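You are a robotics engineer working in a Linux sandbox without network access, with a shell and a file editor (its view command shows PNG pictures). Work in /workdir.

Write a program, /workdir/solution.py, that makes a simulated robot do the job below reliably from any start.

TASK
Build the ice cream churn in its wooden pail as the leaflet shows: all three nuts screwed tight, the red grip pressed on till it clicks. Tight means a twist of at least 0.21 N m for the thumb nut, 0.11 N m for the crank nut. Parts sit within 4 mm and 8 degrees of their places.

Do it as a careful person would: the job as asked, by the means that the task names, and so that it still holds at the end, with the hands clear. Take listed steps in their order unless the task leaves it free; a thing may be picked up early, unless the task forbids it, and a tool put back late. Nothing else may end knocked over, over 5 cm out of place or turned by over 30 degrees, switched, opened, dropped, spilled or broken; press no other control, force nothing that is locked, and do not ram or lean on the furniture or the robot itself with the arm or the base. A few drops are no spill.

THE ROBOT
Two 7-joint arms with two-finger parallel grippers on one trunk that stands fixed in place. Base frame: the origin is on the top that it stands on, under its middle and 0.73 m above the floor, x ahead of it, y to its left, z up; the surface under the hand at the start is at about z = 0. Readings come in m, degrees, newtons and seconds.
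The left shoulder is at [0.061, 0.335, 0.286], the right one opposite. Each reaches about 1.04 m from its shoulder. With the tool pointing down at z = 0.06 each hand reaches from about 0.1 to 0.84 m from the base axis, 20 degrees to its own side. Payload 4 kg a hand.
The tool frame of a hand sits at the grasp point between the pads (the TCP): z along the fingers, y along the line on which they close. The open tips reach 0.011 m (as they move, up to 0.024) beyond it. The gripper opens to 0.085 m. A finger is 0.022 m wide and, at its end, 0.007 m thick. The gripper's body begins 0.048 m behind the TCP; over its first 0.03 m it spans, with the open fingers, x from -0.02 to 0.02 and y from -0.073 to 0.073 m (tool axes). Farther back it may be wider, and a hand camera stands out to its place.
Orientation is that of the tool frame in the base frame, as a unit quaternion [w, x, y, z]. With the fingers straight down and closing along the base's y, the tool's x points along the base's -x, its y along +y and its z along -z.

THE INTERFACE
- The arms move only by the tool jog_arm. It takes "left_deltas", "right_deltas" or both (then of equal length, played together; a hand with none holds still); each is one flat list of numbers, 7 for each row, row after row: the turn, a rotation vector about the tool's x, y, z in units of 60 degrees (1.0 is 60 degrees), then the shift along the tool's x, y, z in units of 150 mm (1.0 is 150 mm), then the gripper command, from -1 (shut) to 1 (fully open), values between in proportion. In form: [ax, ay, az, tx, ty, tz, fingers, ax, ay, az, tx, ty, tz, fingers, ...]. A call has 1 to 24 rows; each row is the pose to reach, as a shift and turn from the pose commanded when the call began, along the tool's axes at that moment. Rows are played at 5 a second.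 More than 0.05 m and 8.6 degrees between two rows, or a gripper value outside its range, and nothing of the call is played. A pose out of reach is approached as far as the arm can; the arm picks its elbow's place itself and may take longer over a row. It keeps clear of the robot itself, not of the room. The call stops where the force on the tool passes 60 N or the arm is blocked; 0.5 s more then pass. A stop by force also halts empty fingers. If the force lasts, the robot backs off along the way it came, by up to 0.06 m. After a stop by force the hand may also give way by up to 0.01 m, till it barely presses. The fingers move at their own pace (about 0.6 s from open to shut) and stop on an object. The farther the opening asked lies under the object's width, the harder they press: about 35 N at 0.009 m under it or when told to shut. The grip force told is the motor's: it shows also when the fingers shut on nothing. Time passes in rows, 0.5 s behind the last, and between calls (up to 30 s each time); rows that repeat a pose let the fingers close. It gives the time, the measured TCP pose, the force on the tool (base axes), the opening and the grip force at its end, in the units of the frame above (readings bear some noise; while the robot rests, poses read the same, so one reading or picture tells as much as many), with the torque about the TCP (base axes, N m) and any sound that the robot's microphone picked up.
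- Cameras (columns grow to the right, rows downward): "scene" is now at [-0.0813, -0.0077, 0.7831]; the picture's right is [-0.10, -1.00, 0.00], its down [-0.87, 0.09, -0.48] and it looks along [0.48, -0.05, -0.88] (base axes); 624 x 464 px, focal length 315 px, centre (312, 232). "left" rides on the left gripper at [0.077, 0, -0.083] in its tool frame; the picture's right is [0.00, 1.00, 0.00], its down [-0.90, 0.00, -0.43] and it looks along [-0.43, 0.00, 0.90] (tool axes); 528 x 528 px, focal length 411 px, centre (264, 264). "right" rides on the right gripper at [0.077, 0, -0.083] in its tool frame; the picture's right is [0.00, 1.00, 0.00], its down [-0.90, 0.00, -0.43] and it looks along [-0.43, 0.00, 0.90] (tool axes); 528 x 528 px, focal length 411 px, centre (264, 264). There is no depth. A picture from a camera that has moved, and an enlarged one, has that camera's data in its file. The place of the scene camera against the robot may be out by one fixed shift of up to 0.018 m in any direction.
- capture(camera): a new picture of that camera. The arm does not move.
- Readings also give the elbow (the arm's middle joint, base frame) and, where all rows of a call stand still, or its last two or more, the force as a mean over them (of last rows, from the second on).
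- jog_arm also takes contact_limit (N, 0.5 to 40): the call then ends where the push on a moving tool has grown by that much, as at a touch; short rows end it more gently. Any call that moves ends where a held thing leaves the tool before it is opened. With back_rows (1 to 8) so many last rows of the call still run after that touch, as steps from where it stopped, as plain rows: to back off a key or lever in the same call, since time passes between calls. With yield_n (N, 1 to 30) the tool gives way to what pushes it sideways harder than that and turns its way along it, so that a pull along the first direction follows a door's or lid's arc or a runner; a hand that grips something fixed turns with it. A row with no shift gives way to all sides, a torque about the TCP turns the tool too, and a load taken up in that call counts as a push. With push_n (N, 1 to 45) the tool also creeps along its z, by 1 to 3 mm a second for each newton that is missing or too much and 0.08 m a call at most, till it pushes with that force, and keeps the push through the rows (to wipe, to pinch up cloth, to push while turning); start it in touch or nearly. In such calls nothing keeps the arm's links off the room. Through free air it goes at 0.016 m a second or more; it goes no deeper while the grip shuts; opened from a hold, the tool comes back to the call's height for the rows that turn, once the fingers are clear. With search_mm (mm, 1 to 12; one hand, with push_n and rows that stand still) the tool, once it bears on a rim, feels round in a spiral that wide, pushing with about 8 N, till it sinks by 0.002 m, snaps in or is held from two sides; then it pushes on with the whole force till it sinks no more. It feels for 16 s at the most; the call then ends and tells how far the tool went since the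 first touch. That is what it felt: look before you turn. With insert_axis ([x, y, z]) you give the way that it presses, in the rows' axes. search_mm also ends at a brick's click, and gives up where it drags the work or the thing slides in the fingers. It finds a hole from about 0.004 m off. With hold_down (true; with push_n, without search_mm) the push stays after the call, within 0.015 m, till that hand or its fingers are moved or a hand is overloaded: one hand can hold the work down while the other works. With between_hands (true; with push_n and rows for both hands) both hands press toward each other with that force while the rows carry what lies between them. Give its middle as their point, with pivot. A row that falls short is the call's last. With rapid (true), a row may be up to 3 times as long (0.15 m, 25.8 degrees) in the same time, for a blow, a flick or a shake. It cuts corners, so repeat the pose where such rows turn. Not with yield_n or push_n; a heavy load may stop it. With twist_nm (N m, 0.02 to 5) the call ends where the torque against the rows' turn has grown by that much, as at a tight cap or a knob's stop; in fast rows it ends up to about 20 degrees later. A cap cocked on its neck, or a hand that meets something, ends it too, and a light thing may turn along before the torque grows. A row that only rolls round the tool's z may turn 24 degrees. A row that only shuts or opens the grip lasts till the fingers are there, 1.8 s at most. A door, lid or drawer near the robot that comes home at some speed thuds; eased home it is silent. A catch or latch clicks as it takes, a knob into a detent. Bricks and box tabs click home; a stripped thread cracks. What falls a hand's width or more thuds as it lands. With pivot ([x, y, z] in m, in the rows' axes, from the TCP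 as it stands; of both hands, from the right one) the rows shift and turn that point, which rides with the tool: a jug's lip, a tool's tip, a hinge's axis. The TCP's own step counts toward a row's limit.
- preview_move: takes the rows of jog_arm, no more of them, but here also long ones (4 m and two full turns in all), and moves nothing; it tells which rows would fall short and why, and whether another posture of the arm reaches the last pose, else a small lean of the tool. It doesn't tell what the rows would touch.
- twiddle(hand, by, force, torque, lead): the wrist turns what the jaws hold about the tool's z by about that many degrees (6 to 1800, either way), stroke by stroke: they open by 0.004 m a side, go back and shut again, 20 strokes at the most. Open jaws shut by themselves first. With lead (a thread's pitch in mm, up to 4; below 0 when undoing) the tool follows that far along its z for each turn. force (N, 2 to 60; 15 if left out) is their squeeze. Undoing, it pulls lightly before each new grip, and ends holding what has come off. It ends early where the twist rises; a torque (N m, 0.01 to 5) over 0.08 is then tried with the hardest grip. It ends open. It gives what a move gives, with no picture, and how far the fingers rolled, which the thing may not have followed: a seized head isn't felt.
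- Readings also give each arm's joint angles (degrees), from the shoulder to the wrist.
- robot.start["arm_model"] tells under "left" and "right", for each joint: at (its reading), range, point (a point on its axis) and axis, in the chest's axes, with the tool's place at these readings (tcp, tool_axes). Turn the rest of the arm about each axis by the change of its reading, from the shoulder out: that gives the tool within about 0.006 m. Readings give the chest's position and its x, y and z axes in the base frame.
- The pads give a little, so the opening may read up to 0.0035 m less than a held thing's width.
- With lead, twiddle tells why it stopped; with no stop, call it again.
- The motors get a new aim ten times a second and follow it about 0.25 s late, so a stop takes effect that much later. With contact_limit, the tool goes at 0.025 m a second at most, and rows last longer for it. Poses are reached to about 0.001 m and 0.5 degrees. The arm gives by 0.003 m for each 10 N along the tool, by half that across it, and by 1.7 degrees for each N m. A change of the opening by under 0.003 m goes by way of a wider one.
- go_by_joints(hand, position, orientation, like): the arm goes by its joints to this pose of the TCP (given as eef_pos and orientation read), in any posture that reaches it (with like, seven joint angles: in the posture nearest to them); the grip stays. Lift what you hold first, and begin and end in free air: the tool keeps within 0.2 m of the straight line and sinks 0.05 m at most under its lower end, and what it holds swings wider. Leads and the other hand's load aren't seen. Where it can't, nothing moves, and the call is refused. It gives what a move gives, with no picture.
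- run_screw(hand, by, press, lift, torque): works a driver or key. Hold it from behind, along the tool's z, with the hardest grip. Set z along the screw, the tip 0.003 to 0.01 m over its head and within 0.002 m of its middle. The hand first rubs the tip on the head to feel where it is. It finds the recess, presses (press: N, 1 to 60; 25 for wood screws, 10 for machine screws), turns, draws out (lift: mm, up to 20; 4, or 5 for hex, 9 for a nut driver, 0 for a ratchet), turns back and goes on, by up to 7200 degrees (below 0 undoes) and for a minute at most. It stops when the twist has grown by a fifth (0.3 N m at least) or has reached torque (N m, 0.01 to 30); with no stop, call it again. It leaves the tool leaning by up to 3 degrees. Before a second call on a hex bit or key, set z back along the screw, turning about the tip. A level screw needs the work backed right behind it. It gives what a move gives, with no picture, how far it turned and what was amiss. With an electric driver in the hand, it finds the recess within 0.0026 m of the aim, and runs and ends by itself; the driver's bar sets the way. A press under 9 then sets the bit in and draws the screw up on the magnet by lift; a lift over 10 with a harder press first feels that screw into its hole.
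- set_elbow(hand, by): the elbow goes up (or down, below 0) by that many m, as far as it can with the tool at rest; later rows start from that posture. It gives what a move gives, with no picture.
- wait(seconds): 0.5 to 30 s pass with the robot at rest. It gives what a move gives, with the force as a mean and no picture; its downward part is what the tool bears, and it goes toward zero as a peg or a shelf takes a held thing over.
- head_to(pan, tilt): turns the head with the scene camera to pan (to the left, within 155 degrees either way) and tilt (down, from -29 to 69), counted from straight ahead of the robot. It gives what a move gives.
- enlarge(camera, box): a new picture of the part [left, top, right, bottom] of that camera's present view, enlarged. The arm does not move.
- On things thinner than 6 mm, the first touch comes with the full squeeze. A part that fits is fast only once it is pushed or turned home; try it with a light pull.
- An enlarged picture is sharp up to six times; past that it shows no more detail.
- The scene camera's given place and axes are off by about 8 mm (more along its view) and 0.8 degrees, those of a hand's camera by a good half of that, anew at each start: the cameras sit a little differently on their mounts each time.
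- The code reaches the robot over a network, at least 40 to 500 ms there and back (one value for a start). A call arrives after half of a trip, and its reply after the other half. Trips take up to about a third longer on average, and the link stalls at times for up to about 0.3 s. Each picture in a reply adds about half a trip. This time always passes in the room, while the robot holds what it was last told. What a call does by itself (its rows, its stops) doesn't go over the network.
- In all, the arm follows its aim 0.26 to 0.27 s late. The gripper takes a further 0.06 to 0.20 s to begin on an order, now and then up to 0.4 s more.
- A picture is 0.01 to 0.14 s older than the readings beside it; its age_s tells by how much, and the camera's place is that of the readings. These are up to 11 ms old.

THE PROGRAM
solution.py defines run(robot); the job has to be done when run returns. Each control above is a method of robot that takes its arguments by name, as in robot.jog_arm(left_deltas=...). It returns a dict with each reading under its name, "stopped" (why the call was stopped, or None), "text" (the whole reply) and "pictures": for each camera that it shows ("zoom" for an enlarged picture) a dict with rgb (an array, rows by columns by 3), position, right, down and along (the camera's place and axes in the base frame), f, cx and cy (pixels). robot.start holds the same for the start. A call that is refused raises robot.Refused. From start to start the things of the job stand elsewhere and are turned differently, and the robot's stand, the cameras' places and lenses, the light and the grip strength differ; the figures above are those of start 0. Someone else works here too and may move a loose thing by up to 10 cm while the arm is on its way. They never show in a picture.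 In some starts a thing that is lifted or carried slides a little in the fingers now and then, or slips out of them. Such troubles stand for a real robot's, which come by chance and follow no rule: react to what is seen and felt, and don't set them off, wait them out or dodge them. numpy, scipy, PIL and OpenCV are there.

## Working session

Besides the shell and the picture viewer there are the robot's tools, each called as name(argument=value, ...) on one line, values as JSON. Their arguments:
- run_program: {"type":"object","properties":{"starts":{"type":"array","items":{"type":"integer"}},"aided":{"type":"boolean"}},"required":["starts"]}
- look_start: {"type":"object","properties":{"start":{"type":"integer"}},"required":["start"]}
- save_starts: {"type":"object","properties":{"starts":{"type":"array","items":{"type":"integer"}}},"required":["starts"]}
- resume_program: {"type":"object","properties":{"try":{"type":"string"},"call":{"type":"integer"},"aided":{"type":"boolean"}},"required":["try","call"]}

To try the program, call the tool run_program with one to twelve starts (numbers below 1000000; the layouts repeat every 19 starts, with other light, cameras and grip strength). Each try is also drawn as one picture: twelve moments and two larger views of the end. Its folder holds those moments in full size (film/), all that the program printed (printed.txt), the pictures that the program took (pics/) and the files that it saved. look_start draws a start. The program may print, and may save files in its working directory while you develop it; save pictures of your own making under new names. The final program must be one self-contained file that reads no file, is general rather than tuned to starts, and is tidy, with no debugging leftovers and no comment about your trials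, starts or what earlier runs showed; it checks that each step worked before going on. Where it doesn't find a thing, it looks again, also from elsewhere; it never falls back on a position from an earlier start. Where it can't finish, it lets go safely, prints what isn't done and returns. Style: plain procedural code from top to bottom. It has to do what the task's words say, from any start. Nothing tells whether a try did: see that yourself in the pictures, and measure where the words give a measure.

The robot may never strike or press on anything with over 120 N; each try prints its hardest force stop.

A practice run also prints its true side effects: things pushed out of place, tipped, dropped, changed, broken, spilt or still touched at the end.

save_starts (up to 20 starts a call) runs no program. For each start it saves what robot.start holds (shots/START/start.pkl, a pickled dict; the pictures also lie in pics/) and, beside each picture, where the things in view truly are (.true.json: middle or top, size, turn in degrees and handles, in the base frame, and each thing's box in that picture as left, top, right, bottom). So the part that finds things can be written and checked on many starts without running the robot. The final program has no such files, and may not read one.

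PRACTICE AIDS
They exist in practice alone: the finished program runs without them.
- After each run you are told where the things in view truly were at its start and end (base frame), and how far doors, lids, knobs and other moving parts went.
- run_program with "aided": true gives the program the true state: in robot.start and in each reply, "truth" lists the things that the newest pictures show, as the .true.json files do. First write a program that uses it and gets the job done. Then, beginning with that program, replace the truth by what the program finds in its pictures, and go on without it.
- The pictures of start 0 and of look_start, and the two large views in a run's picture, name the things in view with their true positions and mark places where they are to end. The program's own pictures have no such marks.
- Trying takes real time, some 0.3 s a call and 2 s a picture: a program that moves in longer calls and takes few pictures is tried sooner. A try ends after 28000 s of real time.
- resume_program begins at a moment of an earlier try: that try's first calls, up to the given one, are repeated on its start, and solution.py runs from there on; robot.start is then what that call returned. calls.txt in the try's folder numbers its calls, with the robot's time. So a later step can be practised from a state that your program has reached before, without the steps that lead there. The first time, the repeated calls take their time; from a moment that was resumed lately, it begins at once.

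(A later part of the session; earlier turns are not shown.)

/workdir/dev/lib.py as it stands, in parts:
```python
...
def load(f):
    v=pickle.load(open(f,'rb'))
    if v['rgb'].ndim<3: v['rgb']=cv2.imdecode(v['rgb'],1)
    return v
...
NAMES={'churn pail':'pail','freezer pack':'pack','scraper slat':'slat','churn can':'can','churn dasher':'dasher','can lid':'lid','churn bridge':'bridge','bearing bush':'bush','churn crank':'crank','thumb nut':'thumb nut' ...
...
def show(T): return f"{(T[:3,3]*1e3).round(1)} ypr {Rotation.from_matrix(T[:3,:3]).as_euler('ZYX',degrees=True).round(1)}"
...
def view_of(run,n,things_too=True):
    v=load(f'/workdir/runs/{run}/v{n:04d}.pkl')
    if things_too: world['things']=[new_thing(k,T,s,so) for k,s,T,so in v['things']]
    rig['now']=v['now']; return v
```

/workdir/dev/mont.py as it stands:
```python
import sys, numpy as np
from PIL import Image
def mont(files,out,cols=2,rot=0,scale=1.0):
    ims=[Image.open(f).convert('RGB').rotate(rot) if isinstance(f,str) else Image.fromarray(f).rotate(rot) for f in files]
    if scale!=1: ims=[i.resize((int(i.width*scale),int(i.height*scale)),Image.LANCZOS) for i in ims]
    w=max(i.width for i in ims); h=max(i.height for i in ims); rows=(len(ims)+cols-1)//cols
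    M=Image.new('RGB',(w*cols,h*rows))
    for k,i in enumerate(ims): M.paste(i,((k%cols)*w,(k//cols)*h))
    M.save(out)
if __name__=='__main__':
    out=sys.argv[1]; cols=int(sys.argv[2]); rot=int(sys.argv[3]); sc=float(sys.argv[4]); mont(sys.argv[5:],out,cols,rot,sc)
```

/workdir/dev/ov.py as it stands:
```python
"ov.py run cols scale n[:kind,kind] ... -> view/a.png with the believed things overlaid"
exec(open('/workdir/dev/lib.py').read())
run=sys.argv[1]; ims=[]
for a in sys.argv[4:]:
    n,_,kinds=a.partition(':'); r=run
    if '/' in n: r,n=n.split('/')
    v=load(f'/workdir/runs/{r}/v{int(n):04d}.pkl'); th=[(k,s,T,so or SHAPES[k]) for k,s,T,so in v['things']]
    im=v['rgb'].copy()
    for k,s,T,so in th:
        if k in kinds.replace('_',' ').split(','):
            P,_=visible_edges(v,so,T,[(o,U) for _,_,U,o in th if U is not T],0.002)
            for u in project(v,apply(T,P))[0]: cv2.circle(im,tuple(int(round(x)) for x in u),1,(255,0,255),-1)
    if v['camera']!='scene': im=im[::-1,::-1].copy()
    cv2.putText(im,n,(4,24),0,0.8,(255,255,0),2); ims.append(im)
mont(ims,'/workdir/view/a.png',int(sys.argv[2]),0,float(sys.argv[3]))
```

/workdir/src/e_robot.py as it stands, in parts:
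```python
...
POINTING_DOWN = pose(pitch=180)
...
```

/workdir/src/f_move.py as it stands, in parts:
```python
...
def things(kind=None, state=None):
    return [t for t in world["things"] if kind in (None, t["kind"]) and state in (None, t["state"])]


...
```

```bash
cd /workdir; rm -f view/a.png; python3 dev/ov.py 040_start109 3 0.9 233:dasher 040_start110/246:dasher 040_start110/238:dasher; cat src/e_robot.py | sed -n 95,237p
```

```text
    chest = np.array(start["chest position"])
    rig["arm"] = {}
    for hand in HANDS:
        model = start["arm_model"][hand]
        points = np.array(model["point"]) + chest
        shoulder = np.r_[points[0, :2], points[1, 2]]
        rig["arm"][hand] = dict(shoulder=shoulder, sense=np.sign(model["axis"][0][2]), limits=np.array(model["range"]),
                                lengths=norm(np.diff([points[1], points[3], points[5], model["tcp"] + chest], axis=0)))


def about(axis, angle):
    c, s = np.cos(np.radians(angle)), np.sin(np.radians(angle))
    return np.array([[c, -s, 0], [s, c, 0], [0, 0, 1]] if axis == "z" else [[c, 0, s], [0, 1, 0], [-s, 0, c]])


def zyz_angles(R):
    """The turns about z, y and z that make up R, with the last kept within a quarter turn."""
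    last = wrap(np.degrees(np.arctan2(R[2, 1], -R[2, 0])), 180) if np.hypot(R[2, 0], R[2, 1]) > 1e-6 else 0.0
    R = R @ about("z", -last)
    return np.degrees(np.arctan2(-R[0, 1], R[1, 1])), np.degrees(np.arctan2(-R[2, 0], R[2, 2])), last


def forward(hand, q):
    """The tool's pose and the places of shoulder, elbow and wrist at these joint angles."""
    arm = rig["arm"][hand]
    k = arm["sense"]
    R, joints = about("z", k * q[0]), [arm["shoulder"]]
    for length, bend, roll in zip(arm["lengths"], q[1::2], q[2::2]):
        R = R @ about("y", bend) @ about("z", -k * roll)
        joints.append(joints[-1] + length * R[:, 2])
    T = np.eye(4)
    T[:3, :3], T[:3, 3] = R @ about("z", 180), joints[3]
    return T, np.array(joints[:3])


def joints_for(hand, T, swivel=0.0):
    """Joint angles that reach T with the elbow up, swung out by swivel; None if there are none."""
    arm = rig["arm"][hand]
    upper, fore, wrist_to_tcp = arm["lengths"]
    line = T[:3, 3] - wrist_to_tcp * T[:3, 2] - arm["shoulder"]
    span = norm(line)
    if not upper - fore < span < upper + fore:
        return None
    bend = np.degrees(np.arccos((span ** 2 - upper ** 2 - fore ** 2) / (2 * upper * fore)))
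    lift = np.degrees(np.arccos((span ** 2 + upper ** 2 - fore ** 2) / (2 * upper * span)))
    R = (about("z", bearing(line)) @ about("y", np.degrees(np.arccos(line[2] / span))) @ about("z", swivel)
         @ about("y", -lift))
    a1, a2, a3 = zyz_angles(R)
    a7, a6, a5 = zyz_angles(((R @ about("y", bend)).T @ T[:3, :3] @ about("z", 180)).T)
    k = arm["sense"]
    return np.array([k * a1, a2, -k * a3, bend, k * a5, -a6, k * a7])


def joint_room(hand, q):
    """How many degrees the tightest joint is from the end of its travel."""
    limits = rig["arm"][hand]["limits"] + np.array([[0, 0]] * 3 + [[10, 2.5]] + [[0, 0]] * 3)
    return float(min((q - limits[:, 0]).min(), (limits[:, 1] - q).min()))


def arm_balls(hand, q):
    """Balls (x, y, z, radius) that cover the upper arm, the forearm and the wrist."""
    T, (shoulder, elbow, wrist) = forward(hand, q)
    links = ((shoulder, elbow, 9, 0.06), (elbow, wrist, 8, 0.052), (wrist, T[:3, 3] - 0.24 * T[:3, 2], 2, 0.045))
    return np.vstack([np.c_[np.linspace(a, b, n), np.full(n, r)] for a, b, n, r in links])


def column_of(hand):
    x, y, z = rig["arm"][hand]["shoulder"] * 1000
    return [drum(x, y, 98, 0, z), drum(x, y, 120, z - 55, z + 50)]


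def fixed_robot():
    return TRUNK + column_of("left") + column_of("right")


def other(hand):
    return HANDS[1 - HANDS.index(hand)]


# ---------------------------------------------------------------- pictures


def camera_pose(picture):
    u, _, vt = np.linalg.svd(np.c_[picture["right"], picture["down"], picture["along"]])
    T = pose(picture["position"])
    T[:3, :3] = u @ vt
    return T


def take(camera, window=None):
    """A new picture, or an enlarged part of one, with its camera's true pose."""
    if window is None:
        picture = call("capture", camera=camera)["pictures"][camera]
    else:
        picture = call("enlarge", camera=camera, box=[int(v) for v in window])["pictures"]["zoom"]
    given = camera_pose(picture)
    view = dict(camera=camera, rgb=np.asarray(picture["rgb"], np.uint8), given=given, pose=given @ rig["mount"][camera],
                f=picture["f"], centre=np.array([picture["cx"], picture["cy"]]) - 0.5, cache={}, fingers=[],
                zoom=picture["f"] / rig["lens"][camera]["f"])
    if camera in HANDS:
        view["tool"] = given @ inverse(CAMERA_MOUNT)
        view["fingers"] = [(hand_solids(gap_of(camera))[:9], view["tool"])]
        rig["trim"][camera] = inverse(read_pose(camera)) @ view["tool"]
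        if rig["held"][camera]:
            rig["held"][camera]["T"] = view["tool"] @ rig["held"][camera]["in_hand"]
    keep_view(view)  #DBG
    return view


def eye_of(hand, T, gap=None):
    """The view, without a picture, that the hand's camera has with the tool at T; with a gap, past the fingers."""
    fingers = [] if gap is None else [(hand_solids(gap)[:9], T)]
    return dict(rig["lens"][hand], pose=T @ CAMERA_MOUNT @ rig["mount"][hand], fingers=fingers)


def take_close(hand, points):
    """A picture of the hand's camera, enlarged as far as it keeps these points in."""
    eye = eye_of(hand, tool(hand))
    pixels = project(eye, points)[0]
    full = eye["rgb"].shape[0]
    low, high = np.clip(pixels.min(0) - 6, 0, full), np.clip(pixels.max(0) + 6, 0, full)
    size = int(max((high - low).max(), full / 4))
    if size > 0.85 * full:
        return take(hand)
    corner = np.clip((low + high - size) // 2, 0, full - size)
    return take(hand, [*corner, *(corner + size)])


def connect(robot):
    start = robot.start
    rig.clear()
    rig.update(robot=robot, now=start, gap={}, aim=dict.fromkeys(HANDS), trim={}, mount={}, lens={}, held={},
               grey={}, dice=np.random.default_rng(0))
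    world.update(things=[], views=[], clicked=False)
    for camera, picture in start["pictures"].items():
        rig["lens"][camera] = dict(f=picture["f"], centre=np.array([picture["cx"], picture["cy"]]) - 0.5,
                                   rgb=np.asarray(picture["rgb"]))
        rig["mount"][camera] = np.eye(4)
    for hand in HANDS:
        rig["gap"][hand], rig["trim"][hand], rig["held"][hand] = FULL_GAP, np.eye(4), None
    learn_arms(start)
```

View /workdir/view/a.png

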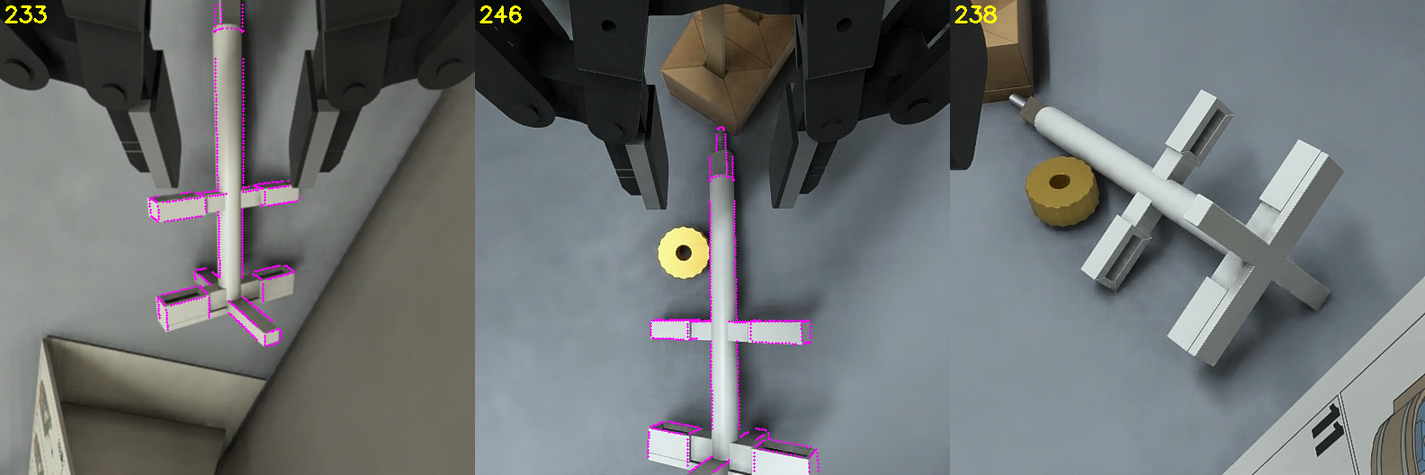

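```bash
cd /workdir; cat > /tmp/t.py <<'E'
exec(open('/workdir/dev/lib.py').read())
v=view_of('040_start110',246)
print([(t['kind'],(t['T'][:3,3]*1e3).round().tolist()) for t in things() if t['kind'] not in ('pack','mould')])
for s in (110,109):
  seen=set()
  for f in glob.glob(f'/workdir/shots/{s%19}/pics/*.true.json'):
    for t in json.load(open(f))['things']:
        if t['name'] not in NAMES and (t['name'],tuple(t['centre'])) not in seen and 'mould' not in t['name']: seen.add((t['name'],tuple(t['centre']))); print(s,t['name'],t['centre'],t.get('size'),t.get('yaw'))
v=view_of('040_start109',233)
print([(t['kind'],(t['T'][:3,3]*1e3).round().tolist()) for t in things() if t['kind'] not in ('pack','mould')])
print(show(v['tool']), show(v['tool']@POINTING_DOWN))
E
python3 /tmp/t.py; cat src/h_survey.py
```

```text
[('pail', [273.0, -258.0, 0.0]), ('bridge', [301.0, -411.0, 0.0]), ('can', [82.0, -118.0, 0.0]), ('holder', [254.0, 87.0, 0.0]), ('thumb nut', [115.0, 99.0, 0.0]), ('thumb nut', [463.0, 109.0, 0.0]), ('grip', [94.0, -597.0, 0.0]), ('crank nut', [195.0, -562.0, 0.0]), ('slat', [260.0, 67.0, 8.0]), ('slat', [249.0, 106.0, 8.0]), ('leaflet', [494.0, -250.0, 0.0]), ('wall', [494.0, -250.0, 0.0]), ('lid', [238.0, -51.0, 0.0]), ('crank', [270.0, -475.0, 0.0]), ('dasher', [542.0, 33.0, 43.0])]
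[('pail', [331.0, 1.0, 0.0]), ('bridge', [148.0, -138.0, -0.0]), ('lid', [373.0, -301.0, 0.0]), ('can', [203.0, 232.0, 0.0]), ('holder', [457.0, 304.0, -0.0]), ('thumb nut', [383.0, 287.0, 0.0]), ('thumb nut', [273.0, 341.0, 0.0]), ('crank', [504.0, -390.0, 0.0]), ('crank nut', [209.0, -379.0, 0.0]), ('slat', [454.0, 324.0, 8.0]), ('leaflet', [546.0, 1.0, 0.0]), ('wall', [546.0, 1.0, 0.0]), ('slat', [460.0, 284.0, 8.0]), ('grip', [475.0, -258.0, 0.0]), ('bush', [294.0, 229.0, 0.0]), ('dasher', [672.0, 307.0, 43.0])]
[629.3 432.5 107.3] ypr [ -73.4  -57.2 -176.8] [629.3 432.5 107.3] ypr [106.6  57.2  -3.2]
# ---------------------------------------------------------------- looking over the table


def lattice(centre, radius, step, height=0.015):
    line = np.arange(-radius, radius + step, step)
    offsets = np.array([(x, y, 0) for x in line for y in line if np.hypot(x, y) <= radius])
    return offsets + (centre[0], centre[1], height)


def blockers_but(*but):
    """What may hide a thing: the other things and the robot's fixed parts."""
    others = standing(*but) + [t for t in things(state="held") if not any(t is b for b in but)]
    return [(t["solids"], t["T"]) for t in others] + [(fixed_robot(), np.eye(4))]


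def in_sight(view, cells, blockers=()):
    return unhidden(view, cells, blockers) & (norm(cells - view["pose"][:3, 3]) < 0.72)


def go_to_look(hand, cells, need, centre, radius, height=0.33, roll=None):
    """Goes to a pose over the centre, with the wrist near this roll, from which many of the needed cells show."""
    dice, here, options = rig["dice"], reading(hand, "joint angles"), []
    for _ in range(400 if roll is None else 1500):
        spot = pose((*centre[:2], height + 0.07 * dice.random()), 360 * dice.random())
        T = pose(apply(spot, (radius * dice.random() ** 0.5, 0, 0)), 360 * dice.random(), dice.uniform(-10, 35))
        T = T @ POINTING_DOWN
        q = joints_for(hand, T)
        if q is not None and joint_room(hand, q) > 12 and (roll is None or abs(q[6] - roll) < 20):
            options.append((T, q, 1 / (1 + np.abs(q - here).max() / 400)))
    options.sort(key=lambda o: -o[2] * need @ in_sight(eye_of(hand, o[0]), cells))
    far_arm = balls_of(other(hand), reading(other(hand), "joint angles"))
    options = [(T, q, ease) for T, q, ease in options[:80]
               if min(arm_room(hand, q, FULL_GAP), between(balls_of(hand, q), far_arm)) > 0.04][:40]
    options.sort(key=lambda o: -o[2] * need @ in_sight(eye_of(hand, o[0], gap_of(hand)), cells, blockers_but()))
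    for patience, count in ((0, 12), (5, 12), (150, 3)):
        for T, _, _ in options[:count]:
            if hand_room(T, FULL_GAP, standing(), 0.04) >= 0.04 and route_to(hand, T, 0, patience):
                return travel(hand, T)
    raise Trouble(f"the {hand} hand has no place to look from")


def cover(hand, centre, radius, reach, count, views=(), rolls=None):
    """New pictures of the table round the centre, most of all where the given views show little of it."""
    cells, new = lattice(centre, radius, radius / 12), []
    blockers = blockers_but()
    free = np.min([distance_to(solids, apply(inverse(T), cells)) for solids, T in blockers], axis=0) > 0.005
    cells = cells[free & (cells[:, 0] > -0.08)]
    times = sum((in_sight(view, cells, blockers) for view in views), np.zeros(len(cells)))
    for roll in rolls or [None] * count:
        go_to_look(hand, cells, 0.3 ** times, centre, reach, roll=roll)
        new.append(take(hand))
        times += in_sight(new[-1], cells, blockers)
    return new


def round_of_rolls(hand, *rolls):
    """The rolls, beginning on the side where the wrist is now."""
    return rolls if reading(hand, "joint angles")[6] < 0 else rolls[::-1]


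def matched_rays(views):
    """Pairs of views with the rays, in each camera's own axes, to spots that both show."""
    sift, pairs = cv2.SIFT_create(2500, contrastThreshold=0.02), []
    for view in views:
        if "spots" not in view["cache"]:
            grey = cv2.normalize(cv2.cvtColor(view["rgb"], cv2.COLOR_RGB2GRAY), None, 0, 255, cv2.NORM_MINMAX)
            spots, marks = sift.detectAndCompute(grey, open_mask(view).astype(np.uint8))
            pixels = np.array([spot.pt for spot in spots]).reshape(-1, 2) - 0.25
            view["cache"]["spots"] = rays_of(dict(view, pose=np.eye(4)), pixels), marks
    for a, b in itertools.combinations([view for view in views if len(view["cache"]["spots"][0]) > 10], 2):
        (rays_a, marks_a), (rays_b, marks_b) = a["cache"]["spots"], b["cache"]["spots"]
        good = [(m.queryIdx, m.trainIdx) for m, n in cv2.BFMatcher().knnMatch(marks_a, marks_b, 2)
                if m.distance < 0.75 * n.distance]
        if len(good) >= 5:
            pairs.append((a, b, rays_a[np.array(good)[:, 0]], rays_b[np.array(good)[:, 1]]))
    return pairs


def set_mount(hand, mount, views):
    rig["mount"][hand] = mount
    for view in views:
        view["pose"] = view["given"] @ rig["mount"][view["camera"]]


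def calibrate_on_spots(hand, views):
    """Finds how the hand's camera sits on its mount, so that rays to the same spot meet. Returns the spots."""
    pairs = matched_rays(views)

    def meet(x):
        out = []
        for a, b, rays_a, rays_b in pairs:
            A, B = (view["given"] @ twist(x) if view["camera"] == hand else view["pose"] for view in (a, b))
            u, v, step = rays_a @ A[:3, :3].T, rays_b @ B[:3, :3].T, B[:3, 3] - A[:3, 3]
            across = np.cross(u, v)
            depth = (np.cross(step, v) * across).sum(1) / norm(across) ** 2
            out.append(np.c_[across @ step / norm(across), norm(across), depth, A[:3, 3] + u * depth[:, None]])
        return np.vstack(out)

    x, usual = np.zeros(6), np.array([0.005] * 3 + [0.008] * 3)
    for bound in (0.025, 0.005, 0.002, 0.001):
        miss, angle, depth, _, _, z = meet(x).T if pairs else np.zeros((6, 0))
        keep = (np.abs(miss) < bound) & (angle > 0.1) & (depth > 0.1) & (z > -0.05) & (z < 0.3)
        if keep.sum() < 20:
            return np.zeros((0, 3))
        x = least_squares(lambda y: np.r_[meet(y)[keep, 0] / bound * 4, y / usual], x, loss="cauchy", x_scale=usual).x
    set_mount(hand, twist(x), views)
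    say("mount", hand, (x[:3] * 1e3).round(2), np.degrees(x[3:]).round(3), keep.sum(), np.median(abs(miss[keep])).round(5))  #DBG
    return meet(x)[keep, 3:]


def calibrate_on_things(hand, views, doubt):
    """Settles the camera's mount together with the places of the things, which may be off by doubt, on their edges."""
    marks = [t for t in standing() if t["kind"] in PARTS and t["kind"] not in ("pack", "slat")]
    spread = np.array([0.002] * 3 + [0.004] * 3 + [doubt, doubt, 7 * doubt] * len(marks))
    seen = [(k, view, *visible_edges(view, t["solids"], t["T"], blockers_but(t), 0.003))
            for k, t in enumerate(marks) for view in views]
    seen, moved = [entry for entry in seen if len(entry[2]) >= 10], np.zeros(len(spread))
    for reach in (0.004, 0.003, 0.002, 0.002, 0.001, 0.001, 0.001) if seen else ():
        slopes, misses = [], []
        for k, view, points, tangents in seen:
            T = marks[k]["T"]
            miss, across = edge_misses(view, T, points, tangents, reach)
            rows = np.zeros((len(points), len(spread)))
            rows[:, :6] = -slopes_in(view["pose"], apply(T, points), across)
            rows[:, 6 + 3 * k:9 + 3 * k] = slopes_in(pose(T[:3, 3]), apply(T, points), across)[:, [0, 1, 5]]
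            slopes.append(rows)
            misses.append(miss)
        change, support = robust_step(np.vstack(slopes), np.vstack(misses), spread, moved)
        moved += change
        set_mount(hand, rig["mount"][hand] @ twist(change[:6]), views)
        for thing, (dx, dy, turn) in zip(marks, change[6:].reshape(-1, 3)):
            place = thing["T"][:3, 3]
            thing["T"] = pose(place + (dx, dy, 0), np.degrees(turn)) @ shifted(thing["T"], -place)
    say("mount change", hand, (moved[:3] * 1e3).round(2), np.degrees(moved[3:6]).round(3), len(seen), round(support, 2))  #DBG


def find_leaflets(spots):
    """Leaflets are flat sheets of spots that lean back by 30 degrees; the wall is close behind them."""
    found, spots = [], spots[spots[:, 2] > 0.02]
    for thing in standing():
        spots = spots[distance_to(thing["solids"], apply(inverse(thing["T"]), spots)) > 0.012]
    spots = spots[np.unique(np.round(spots / 0.008), axis=0, return_index=True)[1]]
    while len(spots) > 25:
        best = np.zeros(len(spots), bool), 0
        for yaw in np.arange(-100, 100, 0.5):
            depth = spots @ about("z", yaw)[:, 0] - spots[:, 2] * np.tan(np.radians(30))
            counts, bounds = np.histogram(depth, np.arange(0, 2, 0.003))
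            on = np.abs(depth - bounds[np.argmax(counts[1:] + counts[:-1]) + 1]) < 0.004
            best = max(best, (on, yaw), key=lambda b: b[0].sum())
        on, yaw = best
        local = spots @ about("z", yaw)
        along = np.sort(local[on, 1])
        along = max(np.split(along, np.flatnonzero(np.diff(along) > 0.04) + 1), key=len)
        if len(along) < 25 or np.ptp(along) < 0.06 or np.ptp(local[on, 2]) < 0.08:
            break
        foot = np.median(local[on, 0] - local[on, 2] * np.tan(np.radians(30)))
        T = pose(yaw=yaw) @ pose((foot, (along[0] + along[-1]) / 2, 0))
        sheet = [box(5, 0, 10, 1000 * (np.ptp(along) + 2 * np.clip(0.405 - np.ptp(along), 0, 0.025)), 0, 300)]
        found += [new_thing("leaflet", T @ pose(pitch=30), "fixed", sheet),
                  new_thing("wall", T, "fixed", [box(415, 0, 500, 3000 if not found else 400, -100, 1500)])]
        spots = spots[distance_to(sheet, apply(inverse(T @ pose(pitch=30)), spots)) > 0.02]
        say("leaflet", T[:2, 3], yaw, np.ptp(along).round(3), len(along))  #DBG
    return found


def make_way(hand, postures):
    """Folds the other arm away, unless it is well clear of this one in all these postures."""
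    idle, busy = other(hand), np.vstack([balls_of(hand, q) for q in postures])
    parked = balls_of(idle, reading(idle, "joint angles"))
    now = between(parked, busy)
    if now > 0.13:
        return
    options, side = [], 1 if idle == "left" else -1
    for direction, radius in itertools.product(range(-60, 21 if idle == "left" else 141, 20), (FOLDED[0], 0.32)):
        T = folded_pose(idle, side * direction, radius)
        q = joints_for(idle, T)
        room = min(between(balls_of(idle, q), busy), 0.16) - (abs(direction) / 90 + 8 * (radius - FOLDED[0])) * 0.012
        if room > now and min(hand_room(T, FULL_GAP, standing(), 0.03), arm_room(idle, q, FULL_GAP)) >= 0.03:
            options.append((room, T))
    if options and between(parked, balls_of(hand, reading(hand, "joint angles"))) < 0.13:
        withdraw(hand)
    for _, T in sorted(options, key=lambda o: -o[0])[:6]:
        if route_to(idle, T, 0):
            return travel(idle, T)


def withdraw(hand):
    """Lifts the hand clear of the work and folds the arm up over its own foot."""
    rise(hand, 0.36 - tool(hand)[2, 3])
    travel(hand, folded_pose(hand, np.clip(outward_at(tool(hand)[:3, 3], hand), -45, 45)))


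def rise(hand, height):
    """Moves the hand straight up by that much, or as far as the arm goes."""
    T = aim_of(hand)
    for h in np.arange(height, 0.005, -0.02):
        q = joints_for(hand, raised(T, h))
        if q is not None and joint_room(hand, q) > 2:
            return jog(hand, [raised(T, h)])


def look_closely(hand, points, enlarged=True):
    """Three pictures of the points, with the wrist rolled far each way."""
    views, centre = [], points.mean(0)
    for roll in round_of_rolls(hand, -110, 0, 110):
        go_to_look(hand, points, np.ones(len(points)), centre, 0.22, max(0.24, centre[2] + 0.17), roll)
        margin = np.vstack([points + offset for offset in 0.025 * np.vstack([np.eye(3), -np.eye(3)])])
        views.append(take_close(hand, margin) if enlarged else take(hand))
    return views


def survey():
    """Calibrates the right hand's camera and finds the parts and what stands near them."""
    hand = "right"
    head = camera_pose(rig["robot"].start["pictures"]["scene"])
    centre = (head[:3, 3] - head[:3, 2] * head[2, 3] / head[2, 2] + tool(hand)[:3, 3]) / 2
    rise(hand, 0.36 - tool(hand)[2, 3])
    withdraw("left")
    views = cover(hand, centre, 0.36, 0.13, 5, rolls=round_of_rolls(hand, -130, -65, 0, 65, 130))
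    learn_grey(views, lattice(centre, 0.3, 0.03))
    for radius in (0.45, 0.6, 0.8):
        calibrate_on_spots(hand, views)
        find(["pail"], views, centre, radius)
        if things("pail"):
            break
        views += cover(hand, centre, radius, 0.13, 4, views)
    else:
        raise Trouble("the pail was not found")
    pail = things("pail")[0]
    centre = pail["T"][:3, 3]
    views += look_closely(hand, apply(pail["T"], pail["skin"][::20]), False)
    find_turn(pail, PAIL[3:], views[-3:])
    views += cover(hand, centre, 0.52, 0.3, 6, views)
    learn_grey(views, lattice(centre, 0.4, 0.03))
    spots = calibrate_on_spots(hand, views)
    find_all(views, centre, 0.56)
    calibrate_on_things(hand, views, 0.003)
    world["things"] += find_leaflets(spots)
    world.update(views=views, field=np.array([t["T"][:2, 3] for t in world["things"] if t["kind"] in PARTS]))
    rig["calibrated"] = {hand}
    pail["state"] = "placed"
    keep_state("survey")  #DBG
    find_missing(views, centre, 0.6)
    for view in views:
        view.update(open=None, cache=dict(spots=view["cache"]["spots"]))


def missing_parts():
    return [kind for kind in PARTS if len(things(kind)) < PARTS[kind]]
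```

```bash
cd /workdir; rm -f view/a.png; ls runs/040_start110/v02[2-6]*.pkl | tr '\n' ' ' | sed 's#runs/040_start110/##g'; echo; ls runs/040_start109/v02[1-5]*.pkl | tr '\n' ' '| sed 's#runs/040_start109/##g'; python3 - <<'E'
exec(open('/workdir/dev/lib.py').read())
ims=[cv2.imread(glob.glob(f'/workdir/shots/{s}/pics/*scene.png')[0])[...,::-1].copy() for s in (15,14)]
mont(ims,'/workdir/view/a.png',2,0,1.2)
E
```

```text
v0221.pkl v0223.pkl v0231.pkl v0233.pkl v0235.pkl v0238.pkl v0240.pkl v0242.pkl v0246.pkl v0255.pkl v0257.pkl v0259.pkl v0261.pkl v0263.pkl v0265.pkl 
v0217.pkl v0219.pkl v0221.pkl v0226.pkl v0228.pkl v0230.pkl v0233.pkl v0239.pkl v0241.pkl v0243.pkl v0245.pkl v0247.pkl v0249.pkl v0252.pkl v0258.pkl 
```

View /workdir/view/a.png

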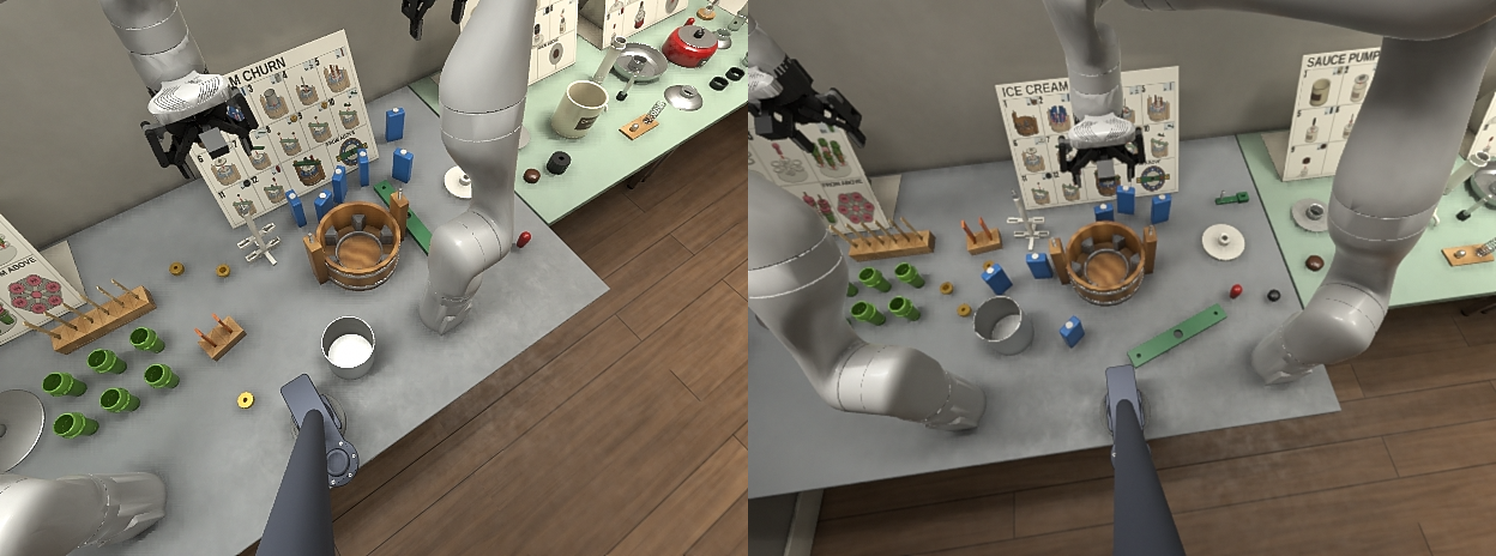

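```bash
cd /workdir; dev/dr 040_start100 530 697 110; echo; dev/dr 040_start105 1 216 110; echo; dev/dr 040_start105 377 502 110
```

```text
530 PLAN can right 0 g [41 -23 118] [-120 -0 0] to [431 -67 0] [-30 0 0] (28, 80, 0, 0, 0.3) (9, 206, 
538 DROP can [167 -160 185] [-37 13 -23]
554 close can v 550 0 [397 -252 48] [-152 90 0]
569 close can v 565 0 [64 -150 48] [103 51 -89]
569 PLAN can right 7 g [9 47 119] [0 45 0] to [481 32 0] [-150 0 0] (28, 80, 0, 0, 0.6) (9, 121, 0, 0,
578 TROUBLE the can is not properly between the fingers
602 close can v 598 0 [34 -83 23] [-53 29 1]
602 PLAN can left 4 g [-8 -46 112] [-15 15 0] to [481 32 0] [165 0 0] (28, 80, 0, 0, 0.0) (9, 121, 0, 
626 TROUBLE the can is not where it was
641 close can v 637 0 [520 23 133] [159 1 174]
674 close can v 670 0 [9 31 53] [-12 87 -106]
697 close can v 693 0 [519 24 123] [-32 12 -178]
697 TROUBLE not found: can
697 FAILED can 410

32 PLAN crank nut right 1 g [0 -0 28] [165 0 0] to [286 224 0] [15 0 0] (52, 110, 0, 0, 0.0) (36, 206, 0
41 DROP crank nut [411 -109 157] [-18 41 14]
57 close crank nut v 53 0 [325 -179 0] [0 0 0]
73 close crank nut v 69 0 [337 -178 13] [-177 90 0]
96 close crank nut v 92 0 [317 -179 5] [1 45 -0]
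96 DRAG crank nut right [326 -178 52] [-60 -0 0] [396 -178 52] [-60 -0 0] 0.1
102 TROUBLE the crank nut had to be dragged
116 close crank nut v 112 0 [338 -191 13] [176 -41 87]
116 DRAG crank nut right [339 -179 52] [120 -0 0] [374 -179 52] [120 -0 0] 0.1
122 TROUBLE the crank nut had to be dragged
136 close crank nut v 132 0 [352 -192 14] [-5 -53 -88]
136 PLAN crank nut right 14 g [27 -0 4] [-0 -75 180] to [442 -136 13] [-60 -90 0] (42, 169, 0, 0, 4.1) 
142 TROUBLE the crank nut is not properly between the fingers
143 SWUNG 43
144 TROUBLE the right arm was stopped on its way: stopped (right hand): the held thing left the tool
152 TROUBLE the crank nut has slipped out
166 close crank nut v 162 0 [359 -119 8] [-57 56 -17]
181 close crank nut v 177 0 [359 -122 5] [-23 45 0]
181 PLAN crank nut right 8 g [5 -0 33] [-0 15 0] to [436 -125 0] [-120 0 0] (36, 170, 0, 0, 3.5) (36, 1
187 TROUBLE the crank nut is not properly between the fingers
210 PLAN crank nut right 7 g [5 -0 33] [180 -15 0] to [436 -125 0] [-60 0 0] (52, 170, 0, 0, 1.3) (36, 
216 TROUBLE the crank nut is not properly between the fingers
216 FAILED crank nut 567

390 DROP crank [197 -223 180] [100 16 -0]
409 close crank v 405 0 [190 -177 73] [-164 78 -180]
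424 close crank v 420 0 [197 -202 73] [-163 78 -180]
424 DRAG crank right [199 -203 112] [-120 -20 0] [164 -142 112] [-120 -20 0] 0.1
430 TROUBLE the crank had to be dragged
444 close crank v 440 0 [190 -179 73] [-166 78 -180]
459 close crank v 455 0 [181 -157 18] [-68 -21 -178]
481 close crank v 477 0 [187 -166 19] [-72 -22 180]
502 close crank v 498 0 [175 -161 20] [-52 -62 -117]
502 TROUBLE not found: crank
502 FAILED crank 395
```

```bash
cd /workdir; dev/dr 040_start107 442 582 110; echo; dev/dl 040_start109 110 | awk '{n=substr($1,2)+0; if (n>=354 && n<=425) print}'; echo; dev/dl 040_start106 110 | awk '{n=substr($1,2)+0; if (n<=90) print}'; echo;  dev/dr 040_start106 322 574 110
```

```text
450 DROP grip [465 -311 113] [-13 -26 16]
466 close grip v 462 0 [449 -306 8] [124 82 0]
466 PLAN pack right 0 g [0 -0 97] [180 -0 0] to [499 -102 0] [30 0 0] (46, 115, 0, 0, 0.0) (30, 198, 0
482 PLAN grip right 11 g [20 -0 37] [-0 75 -0] to [499 -352 0] [-90 0 0] (48, 117, 0, 0, 1.7) (32, 170
488 TROUBLE the grip is not where it was
502 close grip v 498 0 [442 -312 8] [131 82 0]
502 PLAN grip right 3 g [18 -0 30] [180 -90 0] to [409 165 8] [60 -82 0] (48, 171, 0, 0, 0.9) (32, 130
518 PLAN grip right 12 g [14 -0 33] [-0 75 -0] to [499 -377 0] [-150 0 0] (48, 122, 0, -25, 1.8) (32, 
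524 TROUBLE the grip is not where it was
538 close grip v 534 0 [411 167 8] [-119 82 0]
538 PLAN grip right 12 g [20 -0 37] [-0 75 -0] to [449 -277 0] [-90 0 0] (48, 122, 0, -25, 1.4) (32, 1
544 TROUBLE the grip is not where it was
557 close grip v 553 0 [411 166 8] [-120 82 0]
557 PLAN grip right 11 g [20 -0 37] [-0 75 -0] to [499 -377 0] [-90 0 0] (48, 122, 0, -25, 1.6) (32, 1
563 TROUBLE the grip is not where it was
576 close grip v 572 0 [411 166 8] [-119 82 -0]
576 PLAN grip right 12 g [20 -0 37] [-0 75 -0] to [449 -277 0] [-90 0 0] (48, 122, 0, -25, 1.5) (32, 1
582 TROUBLE the grip is not where it was
582 FAILED grip 361

[354 963s] PLAN can right 0 g [45 -12 118] [-105 -0 0] to [200 192 0] [-15 0 0] (28, 110, 0, 0, 0.0) (9, 198, 
[363 990s] DROP can [194 173 175] [68 -6 24]
[373 1001s] hint can 0 [36 18 114] [134 0 -167]
[379 1024s] close can v 375 0 [32 15 114] [135 2 -168]
[388 1038s] hint can 0 [30 4 108] [14 0 180]
[404 1072s] hint can 0 [-33 121 122] [1 -2 -170]
[410 1103s] close can v 406 0 [-31 143 108] [147 0 180]
[425 1143s] hint can 0 [610 -466 108] [43 0 180]
[425 1143s] TROUBLE not found: can
[425 1143s] FAILED can 150
[425 1143s] PLAN crank right 0 g [-0 0 26] [0 -0 0] to [450 -383 0] [180 0 0] (50, 80, 0, 0, 0.0) (34, 66, 0, 

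[31 76s] PLAN can right 0 g [-0 -47 118] [180 -0 0] to [530 -568 0] [-30 0 0] (28, 206, 0, 0, 0.0) (9, 198, 0,
[39 119s] DROP can [434 -247 120] [-27 21 0]
[49 132s] hint can 0 [284 -165 108] [47 0 180]
[58 154s] hint can 0 [300 -167 108] [-132 0 -180]
[75 195s] hint can 0 [972 -715 108] [166 0 180]
[90 236s] hint can 0 [987 -696 0] [0 0 0]
[90 236s] TROUBLE not found: can
[90 236s] FAILED can 114
[90 236s] PLAN bush right 0 g [0 -0 37] [150 -0 -0] to [530 -568 0] [0 0 0] (54, 112, 0, 0, 0.0) (38, 198, 0, 

331 refused go_by_joints right [-23 45 -0 74 -34 42 -113] [array([-13., 62., 0., 15., -0., 103., -47]),
333 DROP grip [762 -479 128] [-94 15 28]
349 close grip v 345 0 [555 -532 8] [13 82 -0]
349 PLAN pack right 0 g [-0 0 97] [-0 -0 0] to [430 -518 0] [150 0 0] (46, 112, 0, 0, 0.0) (30, 188, 0,
365 PLAN pack right 0 g [-0 0 97] [-0 -0 0] to [455 -543 0] [150 0 0] (46, 112, 0, 0, 0.0) (30, 112, 0,
381 PLAN pack right 0 g [-0 0 97] [-0 -0 0] to [430 -518 0] [150 0 0] (46, 112, 0, 0, 0.0) (30, 188, 0
397 PLAN pack right 0 g [-0 0 97] [-0 -0 0] to [455 -543 0] [150 0 0] (46, 112, 0, 0, 0.0) (30, 112, 0
413 PLAN pack right 0 g [-0 0 97] [-0 -0 0] to [430 -518 0] [150 0 0] (46, 112, 0, 0, 0.0) (30, 188, 0
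429 PLAN pack right 0 g [-0 0 97] [-0 -0 0] to [455 -543 0] [150 0 0] (46, 112, 0, 0, 0.0) (30, 112, 0
434 TROUBLE the pack is not where it was
448 close pack v 444 0 [430 -516 0] [-30 0 0]
448 PLAN pack right 0 g [0 -0 97] [180 -0 0] to [455 -543 0] [-30 0 0] (46, 112, 0, 0, 0.0) (30, 112, 
464 FAILED grip 282
465 PLAN crank nut right 7 g [-16 -4 26] [-165 45 0] to [580 -218 0] [-75 0 0] (52, 80, 0, 0, 2.2) (36
474 DROP crank nut [747 -394 134] [-2 37 -12]
490 close crank nut v 486 0 [693 -414 24] [140 0 180]
490 TROUBLE the crank nut cannot be reached
504 close crank nut v 500 0 [693 -414 24] [50 0 180]
504 TROUBLE the crank nut cannot be reached
518 close crank nut v 514 0 [693 -414 24] [-130 0 -180]
518 TROUBLE the crank nut cannot be reached
532 close crank nut v 528 0 [693 -414 24] [130 0 180]
532 TROUBLE the crank nut cannot be reached
546 close crank nut v 542 0 [693 -414 24] [-120 0 180]
546 TROUBLE the crank nut cannot be reached
560 close crank nut v 556 0 [693 -414 24] [-130 0 180]
560 TROUBLE the crank nut cannot be reached
574 close crank nut v 570 0 [693 -414 24] [-90 0 180]
574 TROUBLE the crank nut cannot be reached
574 FAILED crank nut 291
```

```bash
cd /workdir; L() { awk -v a=$2 -v b=$3 '{n=substr($1,2)+0; if (n>=a && n<=b) print}' runs/$1/log.txt | grep -vE "STATE|FOUND|refit (pack|thumb|holder|pail)" | sed -E 's/^\[([0-9]+) [0-9]+s\]/\1/; s/ypr//g; s/np.float64//g; s/; the commanded pose.*//' | tr -s ' ' | cut -c1-${4:-150}; }; declare -f L > dev/L.sh; L 040_start107 483 488; L 040_start107 519 524;  echo; L 040_start105 136 152;  L 040_start105 181 187; L 040_start105 210 216; echo; L 040_start100 569 578; L 040_start100 602 626; echo; L 040_start106 49 90
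```

```text
485 refit grip v 485 [-7.07 -2.88] -9.1 sup 0.59 seen 0.9
485 refit grip v 485 [-10.16 -1.03] -11.0 sup 0.62 seen 0.9
486 lower 117 ends [ 1.1 -0.4 0.2] F [ 0.2 -1.4 0. ] False
487 refit grip v 487 [0. 0.] 0.0 sup 0.0 seen 0.0
488 TROUBLE the grip is not where it was
521 refit grip v 521 [0.54 0.71] 0.2 sup 0.96 seen 0.87
521 refit slat v 521 [ 0.1 -0.41] -1.0 sup 0.98 seen 0.73
522 lower 122 ends [ 0.7 0.4 -0.2] F [-0.5 -0.6 -0.3] False
523 refit grip v 523 [0. 0.] 0.0 sup 0.0 seen 0.0
524 TROUBLE the grip is not where it was

136 close crank nut v 132 0.79 [ 352.4 -192.9 14. ] [ -5.6 -53.2 -88.8]
136 PLAN crank nut right 14.1 at [ 352.4 -192.9 14. ] [-94.6 -89.3 0. ] grasp [27.8 -0. 4.6] [ -0. -75. 180.] to [ 442.9 -136.4 13.7] [-60. -90. 0.] (
139 refit crank nut v 139 [-0.16 0.42] -0.7 sup 0.92 seen 0.74
139 refit bridge v 139 [0.34 0.62] -0.0 sup 1.0 seen 0.71
140 lower 169 ends [ 0.3 -0.5 0.5] F [ 0.3 -0.2 0.5] False
141 refit crank nut v 141 [0.47 0.11] 0.5 sup 0.93 seen 0.65
142 closed gap 20.8 force 13.9 [0.2 0.3 3.3] [-0.5 -0.1 -0.1]
142 TROUBLE the crank nut is not properly between the fingers
143 swing v 143 0.48 0.67 43
143 SWUNG 43
144 < go_by_joints {'hand': 'right'} stopped (right hand): the held thing left the tool
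144 TROUBLE the right arm was stopped on its way: stopped (right hand): the held thing left the tool
145 swing v 145 0.55 0.55 0
149 swing v 149 0.7 0.7 2
150 in hand v 150 [ 0.3 0. -0.8] [-0. 0. 0.] 0.69
152 < jog_arm {'contact_limit': 4} stopped in row 11 (right hand): the force on the tool changed by as much as was asked
152 lower 39 ends [ 1.2 -0.6 23.9] F [-0.2 -0.7 0.2] True
152 TROUBLE the crank nut has slipped out
181 close crank nut v 177 0.68 [ 359. -122.9 5.7] [-23.6 45.6 0. ]
181 PLAN crank nut right 8.7 at [ 359. -122.9 5.7] [156.4 -45.6 0. ] grasp [ 5.6 -0. 33. ] [-0. 15. 0.] to [ 436.7 -125.7 0. ] [-120. 0. 0.] (36, 170,
184 refit crank nut v 184 [0.9 2.22] -10.7 sup 0.78 seen 0.94
185 lower 170 ends [-0.3 -0.5 -0.1] F [ 0.1 0.4 -0.3] False
186 refit crank nut v 186 [-0.36 1.78] -6.7 sup 0.79 seen 1.0
187 closed gap 23.2 force 23.2 [-1.2 1.3 1. ] [ 6.1 -0.3 3.4]
187 TROUBLE the crank nut is not properly between the fingers
210 refit bridge v 206 [ 0.18 -0.04] -0.1 sup 1.0 seen 0.87
210 refit lid v 206 [ 0.17 -0.2 ] 0.0 sup 0.87 seen 0.79
210 refit can v 206 [ 0.24 -0.19] 0.0 sup 0.92 seen 0.65
210 refit dasher v 206 [ 0.19 -0.16] -0.0 sup 0.91 seen 0.77
210 refit crank v 206 [ 0.62 -0.57] -0.2 sup 1.0 seen 0.96
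210 refit bush v 206 [ 0.37 -0.17] 0.0 sup 0.96 seen 1.0
210 refit crank nut v 206 [-1.26 -2.21] 9.0 sup 0.69 seen 0.75
210 PLAN crank nut right 7.4 at [ 357.6 -119.6 5.7] [144.9 -45.6 0. ] grasp [ 5.6 -0. 33. ] [180. -15. 0.] to [ 436.7 -125.7 0. ] [-60. 0. 0.] (52, 17
213 refit crank nut v 213 [0.48 1.14] -5.2 sup 0.59 seen 1.0
213 refit crank nut v 213 [-1.15 7.11] -13.3 sup 0.67 seen 1.0
214 lower 170 ends [-1.4 -0. 0.1] F [-0.3 -1.4 0.6] False
215 refit crank nut v 215 [ 0.64 -0.52] 1.0 sup 0.71 seen 1.0
216 closed gap 23.1 force 23.3 [-0.7 -0.4 -0.5] [-0.7 -0.2 0.4]
216 TROUBLE the crank nut is not properly between the fingers
216 FAILED crank nut 567

569 close can v 565 0.81 [ 64.4 -150.5 48.5] [103.3 51.6 -89.3]
569 PLAN can right 7.2 at [ 64.4 -150.5 48.5] [ 12.7 -89.6 -0. ] grasp [ 9.3 47.4 119.6] [ 0. 45. 0.] to [481.5 32.4 0. ] [-150. 0. 0.] (28, 80, 0, 0,
571 leg right [114. 2. 0. 123. 9. 71. 58.] [102. 2. -11. 123. 9. 71. 58.]
574 refit can v 574 [0.16 1.38] 0.8 sup 0.86 seen 1.0
575 lower 130 ends [ 1.3 -0.1 0.3] F [0.9 0.8 0.4] False
576 refit can v 576 [ 0.24 -0.31] -0.3 sup 0.99 seen 0.59
577 closed gap 2.8 force 18.9 [ 0.3 0.3 -0.2] [0.2 0.2 0.6]
578 TROUBLE the can is not properly between the fingers
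602 close can v 598 0.92 [ 34.3 -83.3 23.1] [-53.5 29.8 1.8]
602 PLAN can left 4.9 at [ 34.3 -83.3 23.1] [122.8 -29.8 0. ] grasp [ -8.7 -46.7 112.7] [-15. 15. 0.] to [481.5 32.4 0. ] [165. 0. 0.] (28, 80, 0, 0, 
607 refit can v 607 [ 0.61 -0.18] -0.2 sup 1.0 seen 0.92
608 lower 80 ends [ 1.4 0.6 -0.1] F [0.3 0.1 0. ] False
609 refit can v 609 [ 0.81 -0.11] -0.8 sup 0.88 seen 0.68
610 closed gap 4.3 force 20.1 [1.7 1.7 1. ] [ 0.6 -0.3 0.2]
612 swing v 612 0.86 0.86 0
614 swing v 614 0.9 0.9 0
615 in hand v 615 [1.4 0.1 0.2] [-0. 0. 0.] 0.89
617 < jog_arm {'contact_limit': 4} stopped in row 6 (left hand): the force on the tool changed by as much as was asked
617 lower 39 ends [ 1.2 -0.8 36.3] F [ 0.3 -1.2 -0.4] True
619 in hand v 619 [ 0.6 0.1 -5.4] [-0. -5.6 0. ] 0.74
619 SLID
620 < jog_arm {'contact_limit': 4} stopped in row 8 (left hand): the force on the tool changed by as much as was asked
620 lower 39 ends [-0.5 0.2 34.5] F [ 0.1 -0.2 -3. ] True
622 in hand v 622 [ 0.5 0. -0.3] [-0. 0. -0.] 0.92
623 < jog_arm {'contact_limit': 4} stopped in row 6 (left hand): the force on the tool changed by as much as was asked
623 lower 39 ends [-0.5 1.3 34.3] F [-0.1 -0.3 -3.2] True
626 refit can v 626 [ 3.62 -0.55] 0.0 sup 0.23 seen 0.85
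626 TROUBLE the can is not where it was

49 refit dasher v 45 [0.29 0.17] -0.0 sup 0.87 seen 1.0
49 refit bush v 45 [ 0.03 -0.07] 0.0 sup 0.91 seen 1.0
49 refit slat v 45 [-0.32 0.01] -0.2 sup 0.91 seen 0.8
49 refit slat v 45 [0.15 0.12] 0.3 sup 0.88 seen 0.8
49 hint can 0.27 [ 284.3 -165.9 108.3] [ 47.8 0. 180. ]
58 refit dasher v 52 [-0.28 -0.1 ] -0.0 sup 0.87 seen 1.0
58 refit bush v 52 [-0.11 -0.07] 0.0 sup 0.9 seen 1.0
58 refit grip v 56 [ 0.19 -0.48] 0.0 sup 0.92 seen 0.55
58 refit slat v 52 [0.03 0.29] -0.2 sup 0.87 seen 0.8
58 refit slat v 52 [ 0.09 -0.35] 4.1 sup 0.86 seen 0.8
58 hint can 0.25 [ 300.7 -167.9 108.3] [-132.6 0. -180. ]
75 refit bridge v 63 [0.17 0.34] 0.1 sup 1.0 seen 0.93
75 refit lid v 63 [0.2 0.01] 0.0 sup 0.94 seen 1.0
75 refit dasher v 65 [0.23 0.08] 0.0 sup 0.91 seen 1.0
75 refit bush v 61 [0.04 0.1 ] 0.0 sup 0.89 seen 1.0
75 refit crank v 63 [-0.21 -0.36] -0.2 sup 0.95 seen 1.0
75 refit grip v 63 [0.08 0.32] 0.0 sup 0.83 seen 1.0
75 refit crank nut v 63 [-0.23 -0.1 ] 0.0 sup 0.85 seen 1.0
75 refit slat v 65 [ 0.65 -0.03] 2.1 sup 0.8 seen 0.8
75 refit slat v 65 [-0.16 0.13] -3.0 sup 0.73 seen 0.8
75 hint can 0.25 [ 972.9 -715.2 108.3] [166.4 0. 180. ]
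90 refit bridge v 80 [0.38 0.42] -0.1 sup 1.0 seen 0.86
90 refit lid v 80 [0. 0.09] 0.0 sup 0.92 seen 1.0
90 refit dasher v 82 [-0.46 0.06] -0.0 sup 0.87 seen 1.0
90 refit bush v 78 [-0.1 0.13] 0.0 sup 0.93 seen 1.0
90 refit crank v 80 [0.06 0.09] 0.3 sup 0.94 seen 1.0
90 refit grip v 80 [-0.13 -0.26] 0.0 sup 0.84 seen 1.0
90 refit crank nut v 80 [-0.67 0.15] 0.0 sup 0.91 seen 1.0
90 refit slat v 82 [-0.13 0.02] -1.3 sup 0.87 seen 0.8
90 refit slat v 82 [-0.15 1.36] -0.4 sup 0.83 seen 0.8
90 hint can 0.23 [ 987.5 -696.9 0. ] [0. 0. 0.]
90 TROUBLE not found: can
90 FAILED can 114
90 PLAN bush right 0.1 at [ 430.3 -461.6 0. ] [-0. 0. 0.] grasp [ 0. -0. 37.3] [150. -0. -0.] to [ 530. -568. 0.] [0. 0. 0.] (54, 112, 0, 0, 0.0) (38,
```

```bash
cd /workdir; rm -f view/a.png; python3 dev/ov.py 040_start107 4 0.68 521:grip 523:grip 040_start105/141:crank_nut 040_start105/184:crank_nut 040_start106/45 040_start106/47 040_start100/615:can 040_start100/626:can
```

```text
(no output)
```

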